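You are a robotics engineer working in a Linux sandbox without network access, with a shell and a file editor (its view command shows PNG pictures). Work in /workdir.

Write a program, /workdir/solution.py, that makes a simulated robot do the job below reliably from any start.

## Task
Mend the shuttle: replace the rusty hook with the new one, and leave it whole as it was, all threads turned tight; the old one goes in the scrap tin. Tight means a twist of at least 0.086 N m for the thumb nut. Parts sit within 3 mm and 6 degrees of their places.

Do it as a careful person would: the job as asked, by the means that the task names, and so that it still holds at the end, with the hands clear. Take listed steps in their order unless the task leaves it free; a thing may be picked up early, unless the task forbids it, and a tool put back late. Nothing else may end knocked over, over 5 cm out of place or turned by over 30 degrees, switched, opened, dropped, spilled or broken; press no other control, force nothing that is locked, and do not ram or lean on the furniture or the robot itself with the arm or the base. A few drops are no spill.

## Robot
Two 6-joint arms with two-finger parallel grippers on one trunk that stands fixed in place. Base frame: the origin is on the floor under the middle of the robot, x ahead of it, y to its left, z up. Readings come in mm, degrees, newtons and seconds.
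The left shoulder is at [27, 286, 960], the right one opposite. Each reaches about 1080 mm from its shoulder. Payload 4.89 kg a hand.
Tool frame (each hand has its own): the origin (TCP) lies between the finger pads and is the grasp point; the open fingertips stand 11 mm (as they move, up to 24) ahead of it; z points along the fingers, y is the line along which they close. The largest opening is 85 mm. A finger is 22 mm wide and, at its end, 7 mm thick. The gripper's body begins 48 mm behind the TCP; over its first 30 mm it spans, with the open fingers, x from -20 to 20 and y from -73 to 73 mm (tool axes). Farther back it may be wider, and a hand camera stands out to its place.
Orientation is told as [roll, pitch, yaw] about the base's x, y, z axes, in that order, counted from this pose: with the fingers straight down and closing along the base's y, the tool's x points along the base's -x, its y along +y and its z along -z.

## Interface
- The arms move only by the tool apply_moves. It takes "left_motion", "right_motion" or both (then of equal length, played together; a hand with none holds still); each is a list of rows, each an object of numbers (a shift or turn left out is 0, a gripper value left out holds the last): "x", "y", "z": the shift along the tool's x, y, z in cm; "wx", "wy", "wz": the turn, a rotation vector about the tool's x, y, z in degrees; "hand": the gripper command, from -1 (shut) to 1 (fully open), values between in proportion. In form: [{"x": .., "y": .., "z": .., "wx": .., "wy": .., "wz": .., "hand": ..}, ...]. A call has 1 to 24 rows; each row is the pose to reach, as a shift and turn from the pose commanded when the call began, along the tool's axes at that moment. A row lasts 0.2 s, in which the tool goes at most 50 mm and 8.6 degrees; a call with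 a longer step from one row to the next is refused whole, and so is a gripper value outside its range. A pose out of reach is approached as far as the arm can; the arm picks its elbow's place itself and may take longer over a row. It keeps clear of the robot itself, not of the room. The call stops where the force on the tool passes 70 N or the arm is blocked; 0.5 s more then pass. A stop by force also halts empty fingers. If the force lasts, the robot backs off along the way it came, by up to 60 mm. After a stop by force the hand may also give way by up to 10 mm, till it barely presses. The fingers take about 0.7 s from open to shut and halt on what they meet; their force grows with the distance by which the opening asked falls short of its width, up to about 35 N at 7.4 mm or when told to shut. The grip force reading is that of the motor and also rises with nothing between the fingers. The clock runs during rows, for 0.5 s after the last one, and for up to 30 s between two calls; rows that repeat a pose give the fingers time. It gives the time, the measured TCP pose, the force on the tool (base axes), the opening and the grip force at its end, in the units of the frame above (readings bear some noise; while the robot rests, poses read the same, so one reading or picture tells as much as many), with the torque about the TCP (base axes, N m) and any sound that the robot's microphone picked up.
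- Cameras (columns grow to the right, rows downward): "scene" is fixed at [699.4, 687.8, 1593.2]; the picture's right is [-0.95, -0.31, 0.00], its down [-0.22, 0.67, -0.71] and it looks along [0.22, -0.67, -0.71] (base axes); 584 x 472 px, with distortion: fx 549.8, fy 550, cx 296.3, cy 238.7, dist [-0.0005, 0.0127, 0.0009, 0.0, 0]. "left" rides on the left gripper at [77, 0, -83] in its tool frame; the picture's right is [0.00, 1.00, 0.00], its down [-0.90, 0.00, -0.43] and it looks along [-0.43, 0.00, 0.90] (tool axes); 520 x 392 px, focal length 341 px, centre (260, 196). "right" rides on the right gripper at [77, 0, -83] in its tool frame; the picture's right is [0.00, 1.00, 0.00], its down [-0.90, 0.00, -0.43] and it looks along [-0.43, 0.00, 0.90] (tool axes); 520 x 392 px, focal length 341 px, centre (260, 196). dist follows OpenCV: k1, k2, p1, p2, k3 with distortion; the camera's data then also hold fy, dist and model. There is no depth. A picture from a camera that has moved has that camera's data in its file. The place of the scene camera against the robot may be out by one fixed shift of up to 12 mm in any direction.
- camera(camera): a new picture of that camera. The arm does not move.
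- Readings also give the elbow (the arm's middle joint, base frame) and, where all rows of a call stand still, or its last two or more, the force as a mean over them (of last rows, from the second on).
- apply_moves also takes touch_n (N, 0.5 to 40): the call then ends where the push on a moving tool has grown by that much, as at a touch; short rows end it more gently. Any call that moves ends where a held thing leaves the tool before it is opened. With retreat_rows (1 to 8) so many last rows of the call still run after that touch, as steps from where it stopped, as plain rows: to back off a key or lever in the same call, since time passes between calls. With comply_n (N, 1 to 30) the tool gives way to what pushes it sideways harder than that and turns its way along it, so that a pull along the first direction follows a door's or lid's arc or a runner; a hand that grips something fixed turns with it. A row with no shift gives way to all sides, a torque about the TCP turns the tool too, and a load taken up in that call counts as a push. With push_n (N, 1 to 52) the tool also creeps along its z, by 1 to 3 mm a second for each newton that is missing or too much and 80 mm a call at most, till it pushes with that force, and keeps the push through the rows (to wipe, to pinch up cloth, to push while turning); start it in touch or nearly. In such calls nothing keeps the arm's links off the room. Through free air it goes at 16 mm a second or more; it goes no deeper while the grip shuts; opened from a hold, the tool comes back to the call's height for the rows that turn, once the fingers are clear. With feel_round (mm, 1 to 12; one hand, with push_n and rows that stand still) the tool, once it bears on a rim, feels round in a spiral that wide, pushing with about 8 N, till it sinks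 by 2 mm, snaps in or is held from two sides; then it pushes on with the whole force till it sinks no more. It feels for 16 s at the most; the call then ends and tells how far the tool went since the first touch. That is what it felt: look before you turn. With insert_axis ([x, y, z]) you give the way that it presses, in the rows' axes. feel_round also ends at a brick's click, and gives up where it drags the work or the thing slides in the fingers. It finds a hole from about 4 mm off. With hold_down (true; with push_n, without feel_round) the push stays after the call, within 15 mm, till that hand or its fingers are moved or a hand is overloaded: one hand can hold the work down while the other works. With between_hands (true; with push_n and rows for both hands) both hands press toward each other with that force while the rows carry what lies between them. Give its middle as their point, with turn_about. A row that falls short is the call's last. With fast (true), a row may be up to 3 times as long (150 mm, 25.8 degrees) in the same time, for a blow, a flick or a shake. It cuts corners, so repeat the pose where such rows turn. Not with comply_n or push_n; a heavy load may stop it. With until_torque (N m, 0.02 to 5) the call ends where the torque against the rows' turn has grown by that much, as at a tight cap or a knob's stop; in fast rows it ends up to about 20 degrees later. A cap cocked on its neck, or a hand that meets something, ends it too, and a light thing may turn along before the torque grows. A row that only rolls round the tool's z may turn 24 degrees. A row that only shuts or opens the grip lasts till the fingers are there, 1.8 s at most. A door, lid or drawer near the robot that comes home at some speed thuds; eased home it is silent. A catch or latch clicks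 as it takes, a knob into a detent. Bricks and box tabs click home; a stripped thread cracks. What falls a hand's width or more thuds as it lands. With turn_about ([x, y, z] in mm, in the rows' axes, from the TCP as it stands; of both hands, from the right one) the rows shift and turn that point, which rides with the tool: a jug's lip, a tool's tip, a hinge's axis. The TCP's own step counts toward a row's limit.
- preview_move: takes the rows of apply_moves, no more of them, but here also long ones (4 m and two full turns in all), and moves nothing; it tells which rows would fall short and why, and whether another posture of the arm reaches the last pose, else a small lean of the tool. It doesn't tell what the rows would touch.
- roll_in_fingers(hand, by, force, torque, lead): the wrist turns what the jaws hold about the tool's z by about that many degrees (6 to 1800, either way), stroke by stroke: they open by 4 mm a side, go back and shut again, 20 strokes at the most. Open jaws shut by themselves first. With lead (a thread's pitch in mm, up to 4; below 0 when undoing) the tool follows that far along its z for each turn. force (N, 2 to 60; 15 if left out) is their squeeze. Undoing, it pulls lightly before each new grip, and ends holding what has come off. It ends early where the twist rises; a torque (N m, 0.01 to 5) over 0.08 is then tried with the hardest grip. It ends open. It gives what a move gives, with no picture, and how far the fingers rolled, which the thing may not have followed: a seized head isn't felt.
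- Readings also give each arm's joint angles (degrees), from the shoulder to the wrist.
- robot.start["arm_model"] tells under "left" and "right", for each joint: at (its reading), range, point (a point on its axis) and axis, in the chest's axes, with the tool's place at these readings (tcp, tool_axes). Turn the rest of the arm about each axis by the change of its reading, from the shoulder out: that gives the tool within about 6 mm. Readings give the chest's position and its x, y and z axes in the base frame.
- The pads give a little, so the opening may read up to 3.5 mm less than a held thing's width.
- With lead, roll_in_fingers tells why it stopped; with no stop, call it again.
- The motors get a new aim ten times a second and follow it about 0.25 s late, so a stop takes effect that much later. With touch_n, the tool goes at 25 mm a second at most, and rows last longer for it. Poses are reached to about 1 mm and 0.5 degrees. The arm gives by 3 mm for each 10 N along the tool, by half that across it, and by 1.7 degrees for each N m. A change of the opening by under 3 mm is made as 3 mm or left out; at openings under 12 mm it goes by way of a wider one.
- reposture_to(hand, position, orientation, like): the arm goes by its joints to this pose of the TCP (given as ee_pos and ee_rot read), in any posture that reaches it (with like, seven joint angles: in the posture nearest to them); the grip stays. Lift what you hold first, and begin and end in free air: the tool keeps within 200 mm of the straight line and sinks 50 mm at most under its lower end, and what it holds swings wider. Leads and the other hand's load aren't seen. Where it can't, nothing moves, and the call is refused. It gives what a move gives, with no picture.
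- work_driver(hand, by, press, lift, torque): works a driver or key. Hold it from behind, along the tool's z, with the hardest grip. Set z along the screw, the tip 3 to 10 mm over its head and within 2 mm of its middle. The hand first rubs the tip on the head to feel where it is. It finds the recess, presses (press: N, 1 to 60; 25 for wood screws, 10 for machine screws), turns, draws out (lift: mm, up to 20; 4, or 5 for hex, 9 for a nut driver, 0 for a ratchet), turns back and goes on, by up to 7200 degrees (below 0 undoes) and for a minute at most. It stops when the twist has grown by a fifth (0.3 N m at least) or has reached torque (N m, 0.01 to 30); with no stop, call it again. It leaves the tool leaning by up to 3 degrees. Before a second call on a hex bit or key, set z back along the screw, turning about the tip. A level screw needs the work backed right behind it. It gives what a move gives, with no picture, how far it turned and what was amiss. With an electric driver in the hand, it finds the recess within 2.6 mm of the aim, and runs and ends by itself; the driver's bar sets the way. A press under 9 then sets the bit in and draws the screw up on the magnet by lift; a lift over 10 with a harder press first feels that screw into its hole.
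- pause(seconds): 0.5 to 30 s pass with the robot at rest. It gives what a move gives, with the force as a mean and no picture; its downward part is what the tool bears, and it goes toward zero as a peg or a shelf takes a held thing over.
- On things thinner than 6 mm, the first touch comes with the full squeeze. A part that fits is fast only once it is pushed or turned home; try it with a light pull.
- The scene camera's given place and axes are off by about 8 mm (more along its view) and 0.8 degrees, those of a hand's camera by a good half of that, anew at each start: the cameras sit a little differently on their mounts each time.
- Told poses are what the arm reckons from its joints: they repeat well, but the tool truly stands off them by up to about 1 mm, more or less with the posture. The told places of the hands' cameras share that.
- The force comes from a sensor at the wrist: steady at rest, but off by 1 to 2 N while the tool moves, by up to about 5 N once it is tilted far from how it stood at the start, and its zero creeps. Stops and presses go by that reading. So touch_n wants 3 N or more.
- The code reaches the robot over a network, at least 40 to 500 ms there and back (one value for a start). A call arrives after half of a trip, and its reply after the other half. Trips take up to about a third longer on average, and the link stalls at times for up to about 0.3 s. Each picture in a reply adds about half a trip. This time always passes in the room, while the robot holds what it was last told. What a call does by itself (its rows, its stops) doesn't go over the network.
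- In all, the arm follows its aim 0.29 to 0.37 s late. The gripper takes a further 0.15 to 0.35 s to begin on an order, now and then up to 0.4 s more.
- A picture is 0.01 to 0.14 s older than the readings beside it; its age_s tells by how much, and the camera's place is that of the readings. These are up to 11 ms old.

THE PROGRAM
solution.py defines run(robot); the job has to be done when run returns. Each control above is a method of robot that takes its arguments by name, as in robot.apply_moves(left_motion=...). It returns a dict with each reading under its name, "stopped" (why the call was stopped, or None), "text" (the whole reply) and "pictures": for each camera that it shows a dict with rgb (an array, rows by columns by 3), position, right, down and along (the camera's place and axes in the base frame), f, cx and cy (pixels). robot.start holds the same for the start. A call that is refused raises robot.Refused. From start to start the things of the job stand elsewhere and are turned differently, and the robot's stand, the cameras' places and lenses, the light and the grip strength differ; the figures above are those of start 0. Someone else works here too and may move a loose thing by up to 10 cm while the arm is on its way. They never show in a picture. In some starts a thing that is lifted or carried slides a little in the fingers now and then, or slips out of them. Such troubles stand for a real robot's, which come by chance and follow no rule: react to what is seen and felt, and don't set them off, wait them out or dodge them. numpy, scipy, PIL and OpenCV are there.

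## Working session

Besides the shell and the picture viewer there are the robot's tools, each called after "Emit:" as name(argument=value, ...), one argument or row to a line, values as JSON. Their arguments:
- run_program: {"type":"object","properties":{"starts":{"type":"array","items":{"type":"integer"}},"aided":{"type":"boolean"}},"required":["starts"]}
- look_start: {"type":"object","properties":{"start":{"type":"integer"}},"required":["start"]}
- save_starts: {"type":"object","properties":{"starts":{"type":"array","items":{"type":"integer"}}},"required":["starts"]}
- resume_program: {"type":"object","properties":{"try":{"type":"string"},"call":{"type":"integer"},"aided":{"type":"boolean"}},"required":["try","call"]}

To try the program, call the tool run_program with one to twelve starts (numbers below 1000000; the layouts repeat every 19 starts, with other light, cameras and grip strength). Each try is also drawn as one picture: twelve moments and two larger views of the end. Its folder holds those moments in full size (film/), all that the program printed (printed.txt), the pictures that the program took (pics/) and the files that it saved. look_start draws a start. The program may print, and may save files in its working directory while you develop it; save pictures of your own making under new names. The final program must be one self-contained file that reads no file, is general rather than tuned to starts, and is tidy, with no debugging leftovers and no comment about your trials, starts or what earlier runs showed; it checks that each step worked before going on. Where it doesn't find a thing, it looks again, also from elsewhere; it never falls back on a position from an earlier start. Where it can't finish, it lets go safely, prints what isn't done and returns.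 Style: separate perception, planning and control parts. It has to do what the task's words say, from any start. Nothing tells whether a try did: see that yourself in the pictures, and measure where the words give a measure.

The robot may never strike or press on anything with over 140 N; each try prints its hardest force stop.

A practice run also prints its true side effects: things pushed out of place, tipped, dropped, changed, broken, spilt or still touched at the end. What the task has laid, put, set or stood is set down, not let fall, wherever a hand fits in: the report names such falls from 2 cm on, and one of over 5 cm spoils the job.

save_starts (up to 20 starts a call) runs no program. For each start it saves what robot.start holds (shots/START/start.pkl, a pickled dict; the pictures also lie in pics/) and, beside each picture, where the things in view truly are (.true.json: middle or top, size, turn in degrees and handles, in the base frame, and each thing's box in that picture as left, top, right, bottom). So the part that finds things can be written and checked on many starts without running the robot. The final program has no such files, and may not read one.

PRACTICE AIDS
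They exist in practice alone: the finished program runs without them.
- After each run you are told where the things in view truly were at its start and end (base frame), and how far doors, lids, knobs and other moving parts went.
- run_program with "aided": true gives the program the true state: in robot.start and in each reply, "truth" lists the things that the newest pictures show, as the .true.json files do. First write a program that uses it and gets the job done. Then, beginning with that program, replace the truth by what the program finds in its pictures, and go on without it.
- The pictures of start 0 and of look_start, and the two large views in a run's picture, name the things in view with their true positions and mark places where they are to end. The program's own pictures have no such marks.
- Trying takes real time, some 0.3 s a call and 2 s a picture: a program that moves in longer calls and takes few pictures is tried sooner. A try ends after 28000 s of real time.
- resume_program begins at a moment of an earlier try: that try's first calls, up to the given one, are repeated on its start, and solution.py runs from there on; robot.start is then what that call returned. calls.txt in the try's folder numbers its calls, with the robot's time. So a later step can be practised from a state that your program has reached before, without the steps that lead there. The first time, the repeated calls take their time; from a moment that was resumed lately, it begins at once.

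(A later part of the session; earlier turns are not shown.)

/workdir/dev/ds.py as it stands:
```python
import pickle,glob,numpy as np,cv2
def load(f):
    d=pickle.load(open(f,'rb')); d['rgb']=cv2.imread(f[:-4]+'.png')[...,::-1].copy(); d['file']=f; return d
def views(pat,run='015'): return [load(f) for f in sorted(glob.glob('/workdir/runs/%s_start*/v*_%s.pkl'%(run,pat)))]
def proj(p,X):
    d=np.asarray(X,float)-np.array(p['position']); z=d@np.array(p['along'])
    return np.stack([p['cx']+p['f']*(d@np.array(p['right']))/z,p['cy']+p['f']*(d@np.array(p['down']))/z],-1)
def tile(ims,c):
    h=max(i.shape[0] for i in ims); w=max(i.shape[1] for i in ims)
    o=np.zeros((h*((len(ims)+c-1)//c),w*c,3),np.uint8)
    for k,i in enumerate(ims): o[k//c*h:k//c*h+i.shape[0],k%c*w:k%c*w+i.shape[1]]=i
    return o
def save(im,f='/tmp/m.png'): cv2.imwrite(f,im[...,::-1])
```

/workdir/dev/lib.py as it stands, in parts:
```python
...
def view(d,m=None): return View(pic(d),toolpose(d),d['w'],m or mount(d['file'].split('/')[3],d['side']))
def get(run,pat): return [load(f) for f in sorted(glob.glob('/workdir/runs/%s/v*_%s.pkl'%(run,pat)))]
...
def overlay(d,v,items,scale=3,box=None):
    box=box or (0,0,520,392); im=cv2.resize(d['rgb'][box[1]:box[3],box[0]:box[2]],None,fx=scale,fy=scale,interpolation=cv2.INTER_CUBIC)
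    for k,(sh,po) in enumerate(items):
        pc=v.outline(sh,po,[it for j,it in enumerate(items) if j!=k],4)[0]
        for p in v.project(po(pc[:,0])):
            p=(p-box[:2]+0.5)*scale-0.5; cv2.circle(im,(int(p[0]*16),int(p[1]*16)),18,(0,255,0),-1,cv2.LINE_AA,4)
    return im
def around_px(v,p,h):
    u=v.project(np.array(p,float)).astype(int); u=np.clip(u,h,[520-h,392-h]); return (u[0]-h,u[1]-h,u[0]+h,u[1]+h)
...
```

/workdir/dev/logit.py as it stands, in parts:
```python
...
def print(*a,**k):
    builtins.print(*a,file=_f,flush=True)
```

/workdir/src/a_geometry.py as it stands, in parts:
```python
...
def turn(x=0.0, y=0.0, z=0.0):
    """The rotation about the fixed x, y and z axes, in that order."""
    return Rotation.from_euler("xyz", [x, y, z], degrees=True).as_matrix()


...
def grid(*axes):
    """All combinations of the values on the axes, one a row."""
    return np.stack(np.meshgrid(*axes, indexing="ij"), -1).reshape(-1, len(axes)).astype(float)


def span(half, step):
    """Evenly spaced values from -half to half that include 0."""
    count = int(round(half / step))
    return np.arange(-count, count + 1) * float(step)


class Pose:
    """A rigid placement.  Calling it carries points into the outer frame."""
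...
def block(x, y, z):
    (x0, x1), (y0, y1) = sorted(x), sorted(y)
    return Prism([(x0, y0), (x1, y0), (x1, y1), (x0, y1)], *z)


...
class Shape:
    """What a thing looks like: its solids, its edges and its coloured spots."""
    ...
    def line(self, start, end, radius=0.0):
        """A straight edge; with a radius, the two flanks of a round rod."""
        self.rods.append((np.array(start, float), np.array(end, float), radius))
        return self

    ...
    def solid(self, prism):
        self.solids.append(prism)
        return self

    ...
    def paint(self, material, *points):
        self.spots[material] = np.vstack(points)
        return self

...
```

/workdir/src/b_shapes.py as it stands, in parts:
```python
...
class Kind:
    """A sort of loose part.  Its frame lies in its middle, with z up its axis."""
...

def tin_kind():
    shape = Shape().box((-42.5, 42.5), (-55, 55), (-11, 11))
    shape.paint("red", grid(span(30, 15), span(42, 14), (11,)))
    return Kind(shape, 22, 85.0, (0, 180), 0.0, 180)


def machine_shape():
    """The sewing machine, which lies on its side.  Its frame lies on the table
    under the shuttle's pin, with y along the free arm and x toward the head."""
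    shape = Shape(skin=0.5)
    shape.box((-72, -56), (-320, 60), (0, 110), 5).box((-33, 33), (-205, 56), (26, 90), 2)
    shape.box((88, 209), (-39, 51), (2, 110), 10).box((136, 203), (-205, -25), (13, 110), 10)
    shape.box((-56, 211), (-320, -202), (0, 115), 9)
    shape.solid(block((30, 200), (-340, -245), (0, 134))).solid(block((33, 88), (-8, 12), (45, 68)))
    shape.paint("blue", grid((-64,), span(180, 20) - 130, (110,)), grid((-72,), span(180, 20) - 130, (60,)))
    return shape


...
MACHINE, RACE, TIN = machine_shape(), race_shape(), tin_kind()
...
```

```bash
cd /workdir; grep -h "held " runs/01[45]_start*/log.txt | grep -v '>>' | python -c "
import sys,re,numpy as np,collections
D=collections.defaultdict(list)
for l in sys.stdin:
    m=re.match(r'\s*held (\w+) (\w+) \[(.*)\] \((.*), (.*)\) (.*)',l)
    if m: D[m[2]].append((m[1],np.array(m[3].split(),float),float(m[4]),float(m[5]),float(m[6])))
for k,v in D.items():
    a=np.array([x[1] for x in v]); med=np.median(a,0); print(k,len(v),med)
    for x in v:
        if (abs(x[1]-med)>[1.6,1.6,1.5]).any() or x[3]>2: print('    ',x)
"; grep -h '>>' runs/01[45]_start*/log.txt | sed 's/^ *>> [0-9.]* //' | sed 's/[0-9.-]\+/N/g' | sort | uniq -c | sort -rn | cut -c1-330 | head -30
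```

```text
cover 44 [ 0.05 -0.1  25.6 ]
     ('lift', array([-0.1,  0.2, 24. ]), -90.0, 1.0, 58.0)
     ('carry', array([350.1, 147.7, 160.5]), -91.0, 0.0, 0.0)
     ('carry', array([-0.7, -0.6, 34.6]), -90.0, 1.0, 58.1)
     ('carry', array([-0.2,  0.3, 29.3]), -90.0, 0.0, 58.1)
case 42 [ 0.1  -0.1  18.95]
     ('carry', array([ 0.1,  0.1, 16.8]), -76.0, 0.0, 24.0)
bobbin 42 [ 0.3  -0.15 19.3 ]
     ('carry', array([ 2. ,  0.4, 19.9]), -67.0, 1.0, 18.6)
nut 89 [ 0.2  0.  19.9]
     ('carry', array([-0.1, -0.5, 21.6]), -90.0, 1.0, 18.0)
     ('carry', array([ 0.8, -0. , 21.8]), -94.0, 1.0, 18.1)
     ('carry', array([-0.8, -0.1, 18.3]), -90.0, 1.0, 18.1)
     ('lift', array([ -0.9,   1.2, 108.5]), -91.0, 0.0, 0.0)
     ('lift', array([ -1.2,   3.7, 104.4]), -91.0, 0.0, 0.0)
     ('lift', array([ -0.3,  -0. , 106.7]), -91.0, 0.0, 0.0)
     ('carry', array([ 0.7,  0.3, 21.9]), -92.0, 1.0, 18.0)
     ('lift', array([ 0.1,  0.1, 18.1]), -92.0, 1.0, 18.0)
     ('lift', array([-0.5, -0.5, 22.2]), -9.0, 0.0, 18.0)
     ('carry', array([-0.8, -0.6, 23.3]), -89.0, 1.0, 18.0)
ring 55 [ 0.   0.  18.3]
     ('carry', array([ 19.3, 109.2, 156.3]), -103.0, 0.0, 0.0)
     ('lift', array([  0.6,  11. , 127.2]), -103.0, 0.0, 0.0)
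     ('lift', array([  0.2,  15.3, 105.4]), -101.0, 0.0, 34.7)
     ('carry', array([ 0.3, -5.9, 48.5]), -83.0, 0.0, 38.8)
     ('carry', array([ 28.6, 151.2, 155.9]), -84.0, 0.0, 0.0)
     ('lift', array([-1.000e-01, -4.000e-01,  1.037e+02]), -82.0, 0.0, 0.0)
     ('lift', array([  1.1,   0.2, 103.3]), -82.0, 0.0, 0.0)
old 53 [ 0.1 -0.1 22.5]
     ('carry', array([  84.6, -220.1,   52. ]), 57.0, 180.0, 0.0)
     ('lift', array([-0.9,  5.7, 61.2]), -92.0, 0.0, 0.0)
     ('lift', array([-4.1, 16.3, 67.9]), -104.0, 0.0, 0.0)
     ('lift', array([-0.5, 18.3, 48. ]), -104.0, 0.0, 0.0)
     ('carry', array([-1.9,  1.4, 23. ]), -20.0, 0.0, 24.0)
     ('carry', array([  99.8, -204.7,   56.4]), -113.0, 0.0, 0.0)
     ('lift', array([ 3.9, -0.2, 24.4]), -90.0, 0.0, 24.0)
     ('carry', array([ 3.9, -0.2, 24.5]), -74.0, 0.0, 24.0)
new 44 [ 0.3  -0.1  22.45]
     ('carry', array([ 2.6,  0.2, 21.8]), -87.0, 0.0, 23.0)
     ('lift', array([ 5.1,  0.1, 24.3]), 111.0, 0.0, 24.1)
     ('carry', array([ 5.6,  0.1, 24.8]), 96.0, 0.0, 24.1)
     ('lift', array([ 7.3, -0.2, 24.4]), 103.0, 0.0, 23.9)
     ('carry', array([ 7.2,  0. , 24.5]), 103.0, 1.0, 23.9)
     ('lift', array([ 2.3, -0.2, 24.5]), -29.0, 1.0, 24.1)
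     ('carry', array([ 2.5,  0.2, 24.3]), -40.0, 0.0, 24.1)
     84 ['fingers rolled: N', 'strokes: N']
     26 ['heard: pop']
     26 ['fingers rolled: N', 'strokes: N', 'stopped: it has come off its thread and is still held']
     16 ['fingers rolled: N', 'strokes: N', 'stopped: the twist at the wrist rose to the torque asked for']
     13 ['heard: snap']
     10 ['stopped in row N (right hand): the force on the tool passed its limit at N N (the readings are from after the']
      8 ['the right tool went since the first touch: [N, N, N]', 'stopped in row N (right hand): it sank and bears again, or is held from two sides; the commanded pose is now t']
      8 ['stopped in row N (right hand): the held thing left the tool; the commanded pose is now the measured one']
      6 ['the right tool went since the first touch: [N, N, N]']
      1 ['heard: thud', 'stopped in row N (right hand): the held thing left the tool; the commanded pose is now the measured one']
      1 ['heard: thud', 'stopped in row N (left hand): the held thing left the tool; the commanded pose is now the measured one']
      1 ['heard: thud', 'fingers rolled: N', 'strokes: N', 'stopped: the grip shut on nothing']
```

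```bash
cd /workdir; grep -l 'shut on nothing' runs/01*/log.txt; grep -B12 -A10 'shut on nothing' runs/01[45]*/log.txt | cut -c1-260; grep -c 'passed its limit' runs/01[45]*/log.txt; grep -h -B3 -A3 'since the first touch' runs/01[45]*/log.txt | cut -c1-200 | head -90
```

```text
runs/014_start1/log.txt
runs/014_start1/log.txt-ON nutB
runs/014_start1/log.txt-   hover nut ([542.0, -160.0, 746.0], -90.0, 0)
runs/014_start1/log.txt-   gripped 795.8 [ 542.  -159.8  766. ] [ 0.2 -0.3 89.7] F [-0.3, 0.3, 0.1] w 18.0 32.8
runs/014_start1/log.txt-   lifted 798.5 [ 542.  -159.5  796. ] [-0.1  0.1 89.7] F [-0.9, 0.9, -0.9] w 18.0 32.6
runs/014_start1/log.txt-   held lift nut [ 0.5  0.  20. ] (-90.0, 0) 18.0
runs/014_start1/log.txt-   held carry nut [-0.2  0.1 19.8] (-89.0, 0) 18.0
runs/014_start1/log.txt-   over 807.9 [695.3 -11.9 891.2] [-0.3 -0.1 89.9] F [-2.4, 0.4, 9.0] w 18.0 33.1
runs/014_start1/log.txt-   pushed (want 877.3) 811.7 [695.5 -11.8 890.9] [-0.2  0.1 89.9] F [-2.2, 0.5, 4.2] w 18.0 33.3
runs/014_start1/log.txt-   pushed (want 877.3) 815.5 [695.6 -11.9 890.9] [-0.2  0.1 89.9] F [-2.2, 0.3, 4.0] w 18.0 32.9
runs/014_start1/log.txt-   pushed (want 877.3) 819.3 [695.6 -11.9 890.9] [-0.2  0.1 89.9] F [-2.0, 0.3, 4.3] w 18.0 32.0
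runs/014_start1/log.txt-      >> 836.4 ['the right tool went since the first touch: [-2.5, 0.3, -0.2]']
runs/014_start1/log.txt-   felt 836.4 [693.2 -11.7 890.7] [-0.5  0.1 88.5] F [-0.5, -4.4, 8.2] w 18.0 32.4
runs/014_start1/log.txt:      >> 858.5 ['heard: thud', 'fingers rolled: 220.0', 'strokes: 2', 'stopped: the grip shut on nothing']
runs/014_start1/log.txt-   torque 0.02 [np.float64(0.0), np.float64(-0.01), np.float64(0.0), np.float64(-0.01), np.float64(-0.02), np.float64(0.0), np.float64(0.0), np.float64(-0.02), np.float64(0.0), np.float64(-0.01)] 0.0
runs/014_start1/log.txt-   fitted nut None
runs/014_start1/log.txt-ON nutA
runs/014_start1/log.txt-   hover nut ([542.0, -201.0, 746.0], -91.0, 0)
runs/014_start1/log.txt-   gripped 918.2 [ 542.6 -200.5  765. ] [-0.2 -0.1 90. ] F [-1.0, -0.3, 0.0] w 18.0 33.3
runs/014_start1/log.txt-   lifted 921.0 [ 542.3 -200.5  795.3] [ 0.2  0.1 90. ] F [-1.3, 0.0, -1.2] w 18.0 32.8
runs/014_start1/log.txt-   held lift nut [ 1.5  0.2 19.3] (-91.0, 0) 18.0
runs/014_start1/log.txt-   held carry nut [ 1.  -0.2 18.4] (-113.0, 0) 16.9
runs/014_start1/log.txt-   over 930.2 [694.7 -88.  885.9] [-0.2  0.  89.9] F [-0.8, 0.3, -0.5] w 16.9 32.6
runs/014_start1/log.txt-   pushed (want 877.3) 934.0 [694.6 -87.3 876.8] [-0.2  0.  90. ] F [-2.2, -0.1, 4.3] w 16.9 33.0
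runs/014_start1/log.txt:0
runs/015_start12/log.txt:0
runs/015_start13/log.txt:5
runs/015_start15/log.txt:0
runs/015_start16/log.txt:0
runs/015_start18/log.txt:0
runs/015_start2/log.txt:2
runs/015_start3/log.txt:0
runs/015_start4/log.txt:0
runs/015_start5/log.txt:0
runs/015_start6/log.txt:0
runs/015_start7/log.txt:3
runs/015_start8/log.txt:0
   pushed (want 860.9) 767.8 [694.9 -50.3 878.7] [-0.1 -0.1 89.7] F [-2.1, -0.4, 4.0] w 50.0 33.0
   pushed (want 860.9) 771.5 [695.  -50.3 878.7] [-0.1 -0.2 89.7] F [-2.1, -0.2, 3.9] w 50.0 32.3
   pushed (want 860.9) 775.3 [695.1 -50.2 878.7] [-0.1 -0.2 89.7] F [-2.1, -0.6, 3.9] w 50.0 32.5
      >> 780.5 ['the right tool went since the first touch: [2.1, -1.2, -6.7]', 'stopped in row 2 (right hand): it sank and bears again, or is held from two sides; the commanded pose is now t']
   felt 780.5 [697.1 -51.3 872.1] [ 0.2 -0.7 89.6] F [-1.1, 0.5, 0.8] w 50.0 32.6
   fitted ring ([697.0, -51.0, 854.0], -94.0, 10)
ON nutB
--
   pushed (want 877.3) 811.7 [695.5 -11.8 890.9] [-0.2  0.1 89.9] F [-2.2, 0.5, 4.2] w 18.0 33.3
   pushed (want 877.3) 815.5 [695.6 -11.9 890.9] [-0.2  0.1 89.9] F [-2.2, 0.3, 4.0] w 18.0 32.9
   pushed (want 877.3) 819.3 [695.6 -11.9 890.9] [-0.2  0.1 89.9] F [-2.0, 0.3, 4.3] w 18.0 32.0
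      >> 836.4 ['the right tool went since the first touch: [-2.5, 0.3, -0.2]']
   felt 836.4 [693.2 -11.7 890.7] [-0.5  0.1 88.5] F [-0.5, -4.4, 8.2] w 18.0 32.4
      >> 858.5 ['heard: thud', 'fingers rolled: 220.0', 'strokes: 2', 'stopped: the grip shut on nothing']
   torque 0.02 [np.float64(0.0), np.float64(-0.01), np.float64(0.0), np.float64(-0.01), np.float64(-0.02), np.float64(0.0), np.float64(0.0), np.float64(-0.02), np.float64(0.0), np.float64(-0.01)] 0.0
--
   pushed (want 874.2) 1170.5 [695.3 -50.1 884.9] [ 0.4 -0.2 89.9] F [-0.5, 0.0, 5.0] w 19.4 33.0
   pushed (want 874.2) 1174.3 [695.3 -50.2 884.8] [ 0.5 -0.2 89.9] F [-0.6, -0.6, 5.0] w 19.4 33.4
   pushed (want 874.2) 1178.1 [695.4 -50.2 884.6] [ 0.6 -0.2 89.9] F [-2.2, -0.8, 5.8] w 20.2 33.2
      >> 1195.2 ['the right tool went since the first touch: [-0.9, 3.4, -0.4]']
   felt 1195.2 [694.7 -46.8 884.3] [ 0.3  0.2 89.5] F [-4.3, -4.9, 8.2] w 19.1 32.6
   fitted bobbin ([706.0, -44.0, 858.0], -84.0, 105)
ON case
--
   pushed (want 877.6) 1227.9 [695.5 -50.  894. ] [ 0.  -0.5 90. ] F [-0.5, -0.1, 3.7] w 24.8 32.4
   pushed (want 877.6) 1231.7 [695.8 -50.3 893.9] [-0.1 -0.5 90. ] F [-0.8, -0.1, 5.0] w 24.8 32.5
   pushed (want 877.6) 1235.5 [695.9 -50.3 893.9] [-0.1 -0.5 90. ] F [-0.7, -0.2, 4.9] w 24.8 32.6
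      >> 1252.7 ['the right tool went since the first touch: [0.2, -0.4, -2.6]']
   felt 1252.7 [695.9 -50.7 891.4] [-0.1  0.  89.1] F [-1.2, -0.7, 7.0] w 24.8 32.7
   fitted case ([693.0, -66.0, 860.0], 68.0, 143)
   touch 1263.0 [695.1 -49.8 884.7] [-0.1  0.  90.1] F [-1.4, -0.1, -0.5] w 0.0 26.5
--
   pushed (want 876.2) 1306.0 [694.4 -49.6 891.3] [ 0.3 -0.1 90.3] F [-1.9, -0.8, 5.9] w 58.0 32.6
   pushed (want 876.2) 1309.8 [694.5 -49.6 891.3] [ 0.3 -0.1 90.3] F [-1.7, -0.5, 4.0] w 58.0 32.6
   pushed (want 876.2) 1313.5 [694.5 -49.5 891.3] [ 0.3 -0.1 90.3] F [-2.4, -0.9, 5.9] w 58.0 33.4
      >> 1330.8 ['the right tool went since the first touch: [-2.9, 0.0, 0.1]']
   felt 1330.8 [691.5 -49.7 891.7] [ 0.   0.3 89.4] F [-0.4, -3.8, 7.7] w 58.0 32.7
   fitted cover ([692.0, -50.0, 867.0], -91.0, 0)
      >> 1338.9 ['stopped in row 2 (right hand): the held thing left the tool; the commanded pose is now the measured one']
--
   over 1223.0 [795.3 -50.3 912.2] [-0.2 -0.1 90.2] F [0.4, 0.4, -1.5] w 58.1 41.0
   pushed (want 876.2) 1226.6 [795.8 -50.6 892.3] [ 0.3 -0.1 90.3] F [-0.2, -0.2, 4.3] w 58.1 40.1
   pushed (want 876.2) 1230.1 [795.9 -50.6 892.3] [ 0.4 -0.2 90.3] F [0.4, 0.0, 4.3] w 58.1 40.9
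      >> 1235.6 ['the right tool went since the first touch: [-1.5, -1.9, -14.9]', 'stopped in row 2 (right hand): it sank and bears again, or is held from two sides; the commanded pose is now t']
   felt 1235.6 [794.5 -52.4 877.5] [-1.  -0.2 90.2] F [0.2, 1.7, 2.0] w 58.1 40.6
   fitted cover ([795.0, -50.0, 851.0], -90.0, 0)
   touch 1244.6 [795.6 -49.7 894.8] [ 0.1  0.3 90.1] F [-0.6, 0.6, 0.6] w 0.0 31.0
--
   over 667.5 [ 695.1 -148.7  893.7] [ 0.1 -0.3 90. ] F [-0.5, 0.6, 0.6] w 23.7 41.8
   pushed (want 864.1) 671.2 [ 694.9 -149.1  883.2] [ 0.1 -0.3 90. ] F [0.3, -0.2, 1.3] w 23.7 41.5
   pushed (want 864.1) 674.8 [ 695.1 -149.   873.6] [ 0.1 -0.3 90. ] F [-0.2, -1.1, 0.7] w 23.7 41.8
      >> 680.5 ['the right tool went since the first touch: [-0.9, -0.8, -0.1]', 'stopped in row 2 (right hand): it sank and bears again, or is held from two sides; the commanded pose is now t']
   felt 680.5 [ 694.3 -149.8  863.7] [-0.6 -0.9 90.1] F [1.2, 0.0, 0.9] w 23.3 41.8
   fitted new ([695.0, -151.0, 841.0], -88.0, 0)
ON ring
--
   over 1264.1 [744.8 -98.2 890.4] [ 0.3 -0.2 77.8] F [-0.5, 0.0, 0.7] w 24.0 41.8
   pushed (want 877.6) 1268.1 [744.4 -98.4 887.2] [ 0.1 -0.2 77.9] F [0.1, 0.1, 5.1] w 24.0 42.4
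   pushed (want 877.6) 1271.8 [744.7 -98.3 887.3] [ 0.2 -0.2 77.9] F [-1.3, 0.0, 4.8] w 24.0 41.8
      >> 1277.9 ['the right tool went since the first touch: [0.2, -1.9, -10.0]', 'stopped in row 2 (right hand): it sank and bears again, or is held from two sides; the commanded pose is now t']
   felt 1277.9 [ 745.  -100.3  877.4] [ 0.4 -1.5 77.9] F [-1.0, 0.6, 2.6] w 24.0 41.5
   fitted case ([745.0, -101.0, 858.0], -89.0, 0)
   touch 1288.4 [745.4 -99.8 890. ] [ 0.   0.  89.9] F [-0.9, 0.1, 1.8] w 0.0 32.3
--
   over 1312.1 [ 845.5 -150.2  891. ] [ 0.3 -0.3 89.6] F [-0.8, 1.3, 0.3] w 24.7 28.8
   pushed (want 877.6) 1316.2 [ 845.4 -150.2  886.8] [ 0.2 -0.3 89.6] F [-0.8, 0.6, 3.7] w 24.7 29.1
   pushed (want 877.6) 1319.9 [ 845.2 -150.3  886.7] [ 0.2 -0.4 89.6] F [-1.1, 0.8, 3.7] w 24.7 29.2
      >> 1322.8 ['the right tool went since the first touch: [-0.7, 0.4, -9.7]', 'stopped in row 2 (right hand): it sank and bears again, or is held from two sides; the commanded pose is now t']
   felt 1322.8 [ 845.1 -149.7  876.9] [-0.3  0.1 89.6] F [0.0, 0.5, 2.2] w 24.7 28.5
   fitted case ([845.0, -150.0, 858.0], -90.0, 0)
   touch 1333.3 [ 845.7 -150.4  889.4] [-0.4  0.  89.9] F [-0.7, 1.0, 1.1] w 0.0 19.1
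--
   over 1368.2 [ 845.1 -150.2  911.6] [-0.1  0.  90. ] F [-0.4, 0.9, -0.6] w 58.1 29.0
   pushed (want 876.2) 1372.2 [ 845.6 -150.3  888. ] [-0.2  0.  90. ] F [-0.1, 1.1, 0.2] w 58.1 28.2
   pushed (want 876.2) 1376.0 [ 845.5 -150.1  880.9] [ 0.   0.  89.9] F [-0.6, -0.2, 5.4] w 58.1 28.5
      >> 1393.1 ['the right tool went since the first touch: [-2.3, -1.8, -0.1]']
   felt 1393.1 [ 843.1 -151.9  880.9] [ 0.8  0.2 90.3] F [-5.7, -3.0, 9.6] w 58.1 28.6
ABORT stuck cover
--
   over 1174.3 [ 645.6 -100.2  891.5] [-0.2  0.2 89.9] F [-1.1, -0.2, 1.1] w 24.8 43.5
   pushed (want 877.6) 1177.9 [ 645.5 -100.2  886.7] [-0.2  0.1 89.9] F [-1.6, 0.1, 5.1] w 24.8 43.7
   pushed (want 877.6) 1181.3 [ 645.6 -100.2  886.6] [-0.2  0.1 89.9] F [-1.7, 0.2, 4.7] w 24.8 44.5
      >> 1185.9 ['the right tool went since the first touch: [-0.7, 0.5, -9.8]', 'stopped in row 2 (right hand): it sank and bears again, or is held from two sides; the commanded pose is now t']
   felt 1185.9 [644.9 -99.4 876.6] [-0.4  0.8 89.9] F [-1.4, 0.1, 2.4] w 24.8 44.2
   fitted case ([645.0, -100.0, 858.0], -90.0, 0)
   touch 1194.3 [645.6 -99.8 889.2] [ 0.2  0.  89.9] F [-1.1, 0.2, 2.0] w 0.0 34.3
--
   over 1225.5 [ 644.9 -100.1  912.5] [ 0.   0.1 89.9] F [-1.3, -0.1, 1.0] w 58.0 43.5
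   pushed (want 876.2) 1229.0 [ 645.1 -100.   901.6] [ 0.   0.1 89.9] F [-1.3, 0.2, 0.8] w 58.0 43.0
   pushed (want 876.2) 1232.5 [ 645.5 -100.1  890.7] [ 0.   0.1 89.9] F [-1.2, -0.2, 0.7] w 58.0 44.0
```

```bash
cd /workdir; cat > /tmp/a.py <<'E'
exec(open('/workdir/dev/lib.py').read())
ims=[]
for run in ['015_start3','015_start7','015_start12','015_start16','015_start5','015_start8']:
    for d in get(run,'surveyL')+get(run,'put_old')[-1:]:
        t=[t for t in d['truth'] if 'tin' in t['name']]
        if not t: continue
        t=t[0]; print(t)
        v=view(d); po=Pose(t['centre'],turn(z=t['yaw']+90))
        h=60 if 'survey' in d['tag'] else 180
        ims.append(overlay(d,v,[(TIN.shape,po)],360/2/h,around_px(v,po.p,h)))
save(tile(ims,4))
E
python /tmp/a.py
```

```text
{'name': 'scrap tin', 'top': [758.0, 170.0, 744.0], 'size': [104.0, 79.0], 'yaw': -110.0}Traceback (most recent call last):
  File "/tmp/a.py", line 8, in <module>
    v=view(d); po=Pose(t['centre'],turn(z=t['yaw']+90))
                       ~^^^^^^^^^^
KeyError: 'centre'
```

View /tmp/m.png

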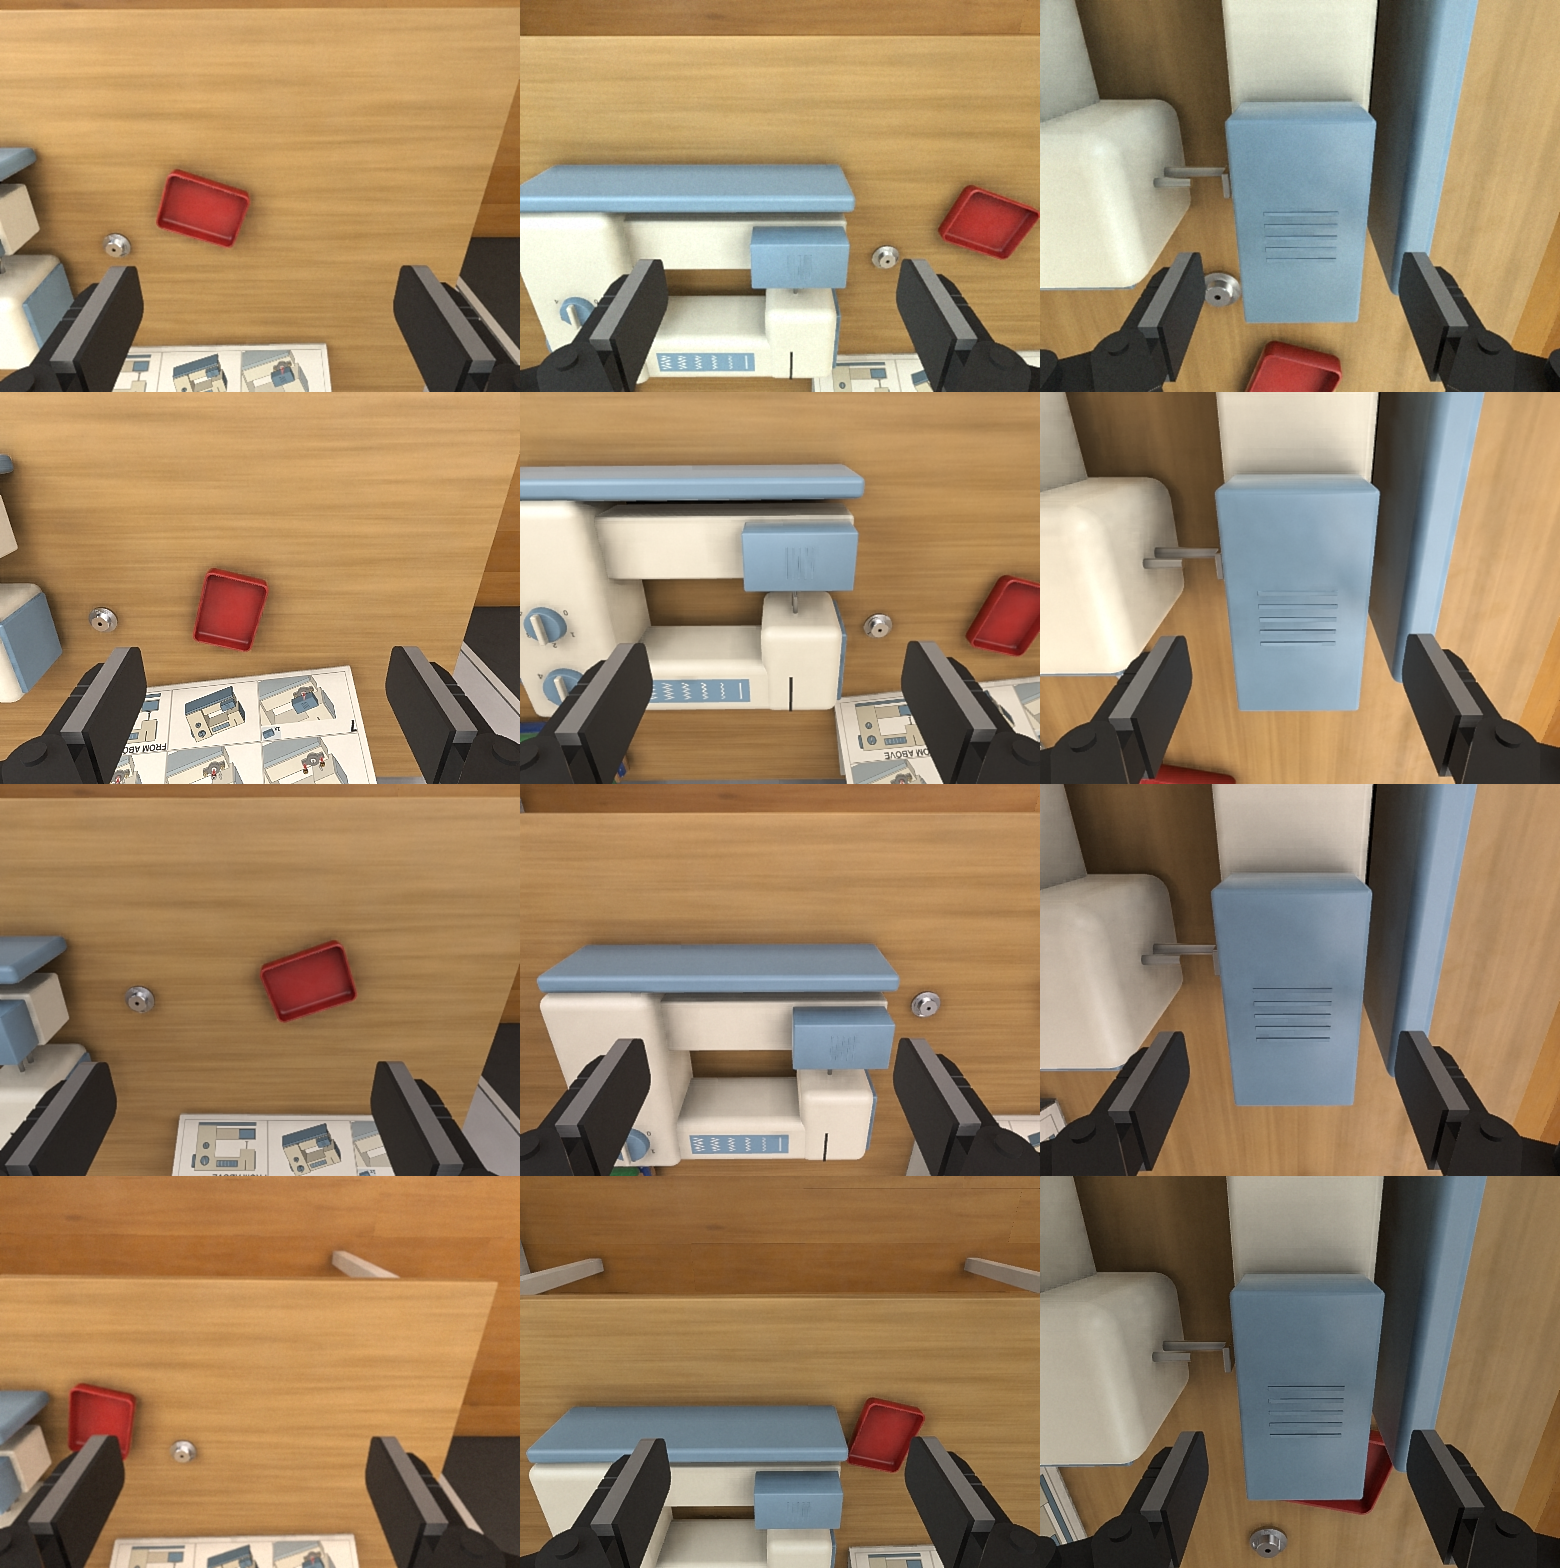

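```bash
cd /workdir; python - <<'E'
import re
s=open('src/b_shapes.py').read()
old=s[s.index('def tin_kind'):s.index('def machine_shape')]
new='''def tin_kind():
    shape = Shape().solid(block((-42, 42), (-55, 55), (-11, -7)))
    for side in (-1, 1):
        shape.solid(block((39.5 * side, 42 * side), (-55, 55), (-11, 11)))
        shape.solid(block((-42, 42), (52 * side, 55 * side), (-11, 11)))
        for z in (-11, 11):
            shape.line((42.5 * side, -48, z), (42.5 * side, 48, z)).line((-36, 55 * side, z), (36, 55 * side, z))
    shape.paint("red", grid(span(30, 15), span(42, 14), (-7,)), grid((-38, 38), span(42, 14), (5,)))
    return Kind(shape, 22, 85.0, (0, 180), 0.0, 180)


'''
open('src/b_shapes.py','w').write(s.replace(old,new))
E
cat > /tmp/a.py <<'E'
exec(open('/workdir/dev/lib.py').read())
ims=[]
for run in ['015_start3','015_start7','015_start12','015_start16','015_start5','015_start8']:
    for d in get(run,'surveyL')+get(run,'put_old')[-1:]:
        t=[t for t in d['truth'] if 'tin' in t['name']]
        if not t: continue
        t=t[0]; print(t)
        v=view(d); po=Pose(np.array(t['top'])+[0,0,7],turn(z=t['yaw']+90))
        h=60 if 'survey' in d['tag'] else 180
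        ims.append(overlay(d,v,[(TIN.shape,po)],360/2/h,around_px(v,po.p,h)))
save(tile(ims,4))
E
python /tmp/a.py
```

```text
{'name': 'scrap tin', 'top': [758.0, 170.0, 744.0], 'size': [104.0, 79.0], 'yaw': -110.0}
{'name': 'scrap tin', 'top': [758.0, 170.0, 744.0], 'size': [104.0, 79.0], 'yaw': -110.0}
{'name': 'scrap tin', 'top': [776.0, 205.0, 744.0], 'size': [104.0, 79.0], 'yaw': -15.0}
{'name': 'scrap tin', 'top': [776.0, 205.0, 744.0], 'size': [104.0, 79.0], 'yaw': -15.0}
{'name': 'scrap tin', 'top': [736.0, 319.0, 744.0], 'size': [104.0, 79.0], 'yaw': -69.0}
{'name': 'scrap tin', 'top': [736.0, 319.0, 744.0], 'size': [104.0, 79.0], 'yaw': -69.0}
{'name': 'scrap tin', 'top': [821.0, 31.0, 744.0], 'size': [104.0, 79.0], 'yaw': -14.0}
{'name': 'scrap tin', 'top': [821.0, 31.0, 744.0], 'size': [104.0, 79.0], 'yaw': -14.0}
{'name': 'scrap tin', 'top': [928.0, 55.0, 744.0], 'size': [104.0, 79.0], 'yaw': -142.0}
{'name': 'scrap tin', 'top': [928.0, 55.0, 744.0], 'size': [104.0, 79.0], 'yaw': -142.0}
{'name': 'scrap tin', 'top': [880.0, 240.0, 744.0], 'size': [104.0, 79.0], 'yaw': -48.0}
{'name': 'scrap tin', 'top': [880.0, 240.0, 744.0], 'size': [104.0, 79.0], 'yaw': -48.0}
```

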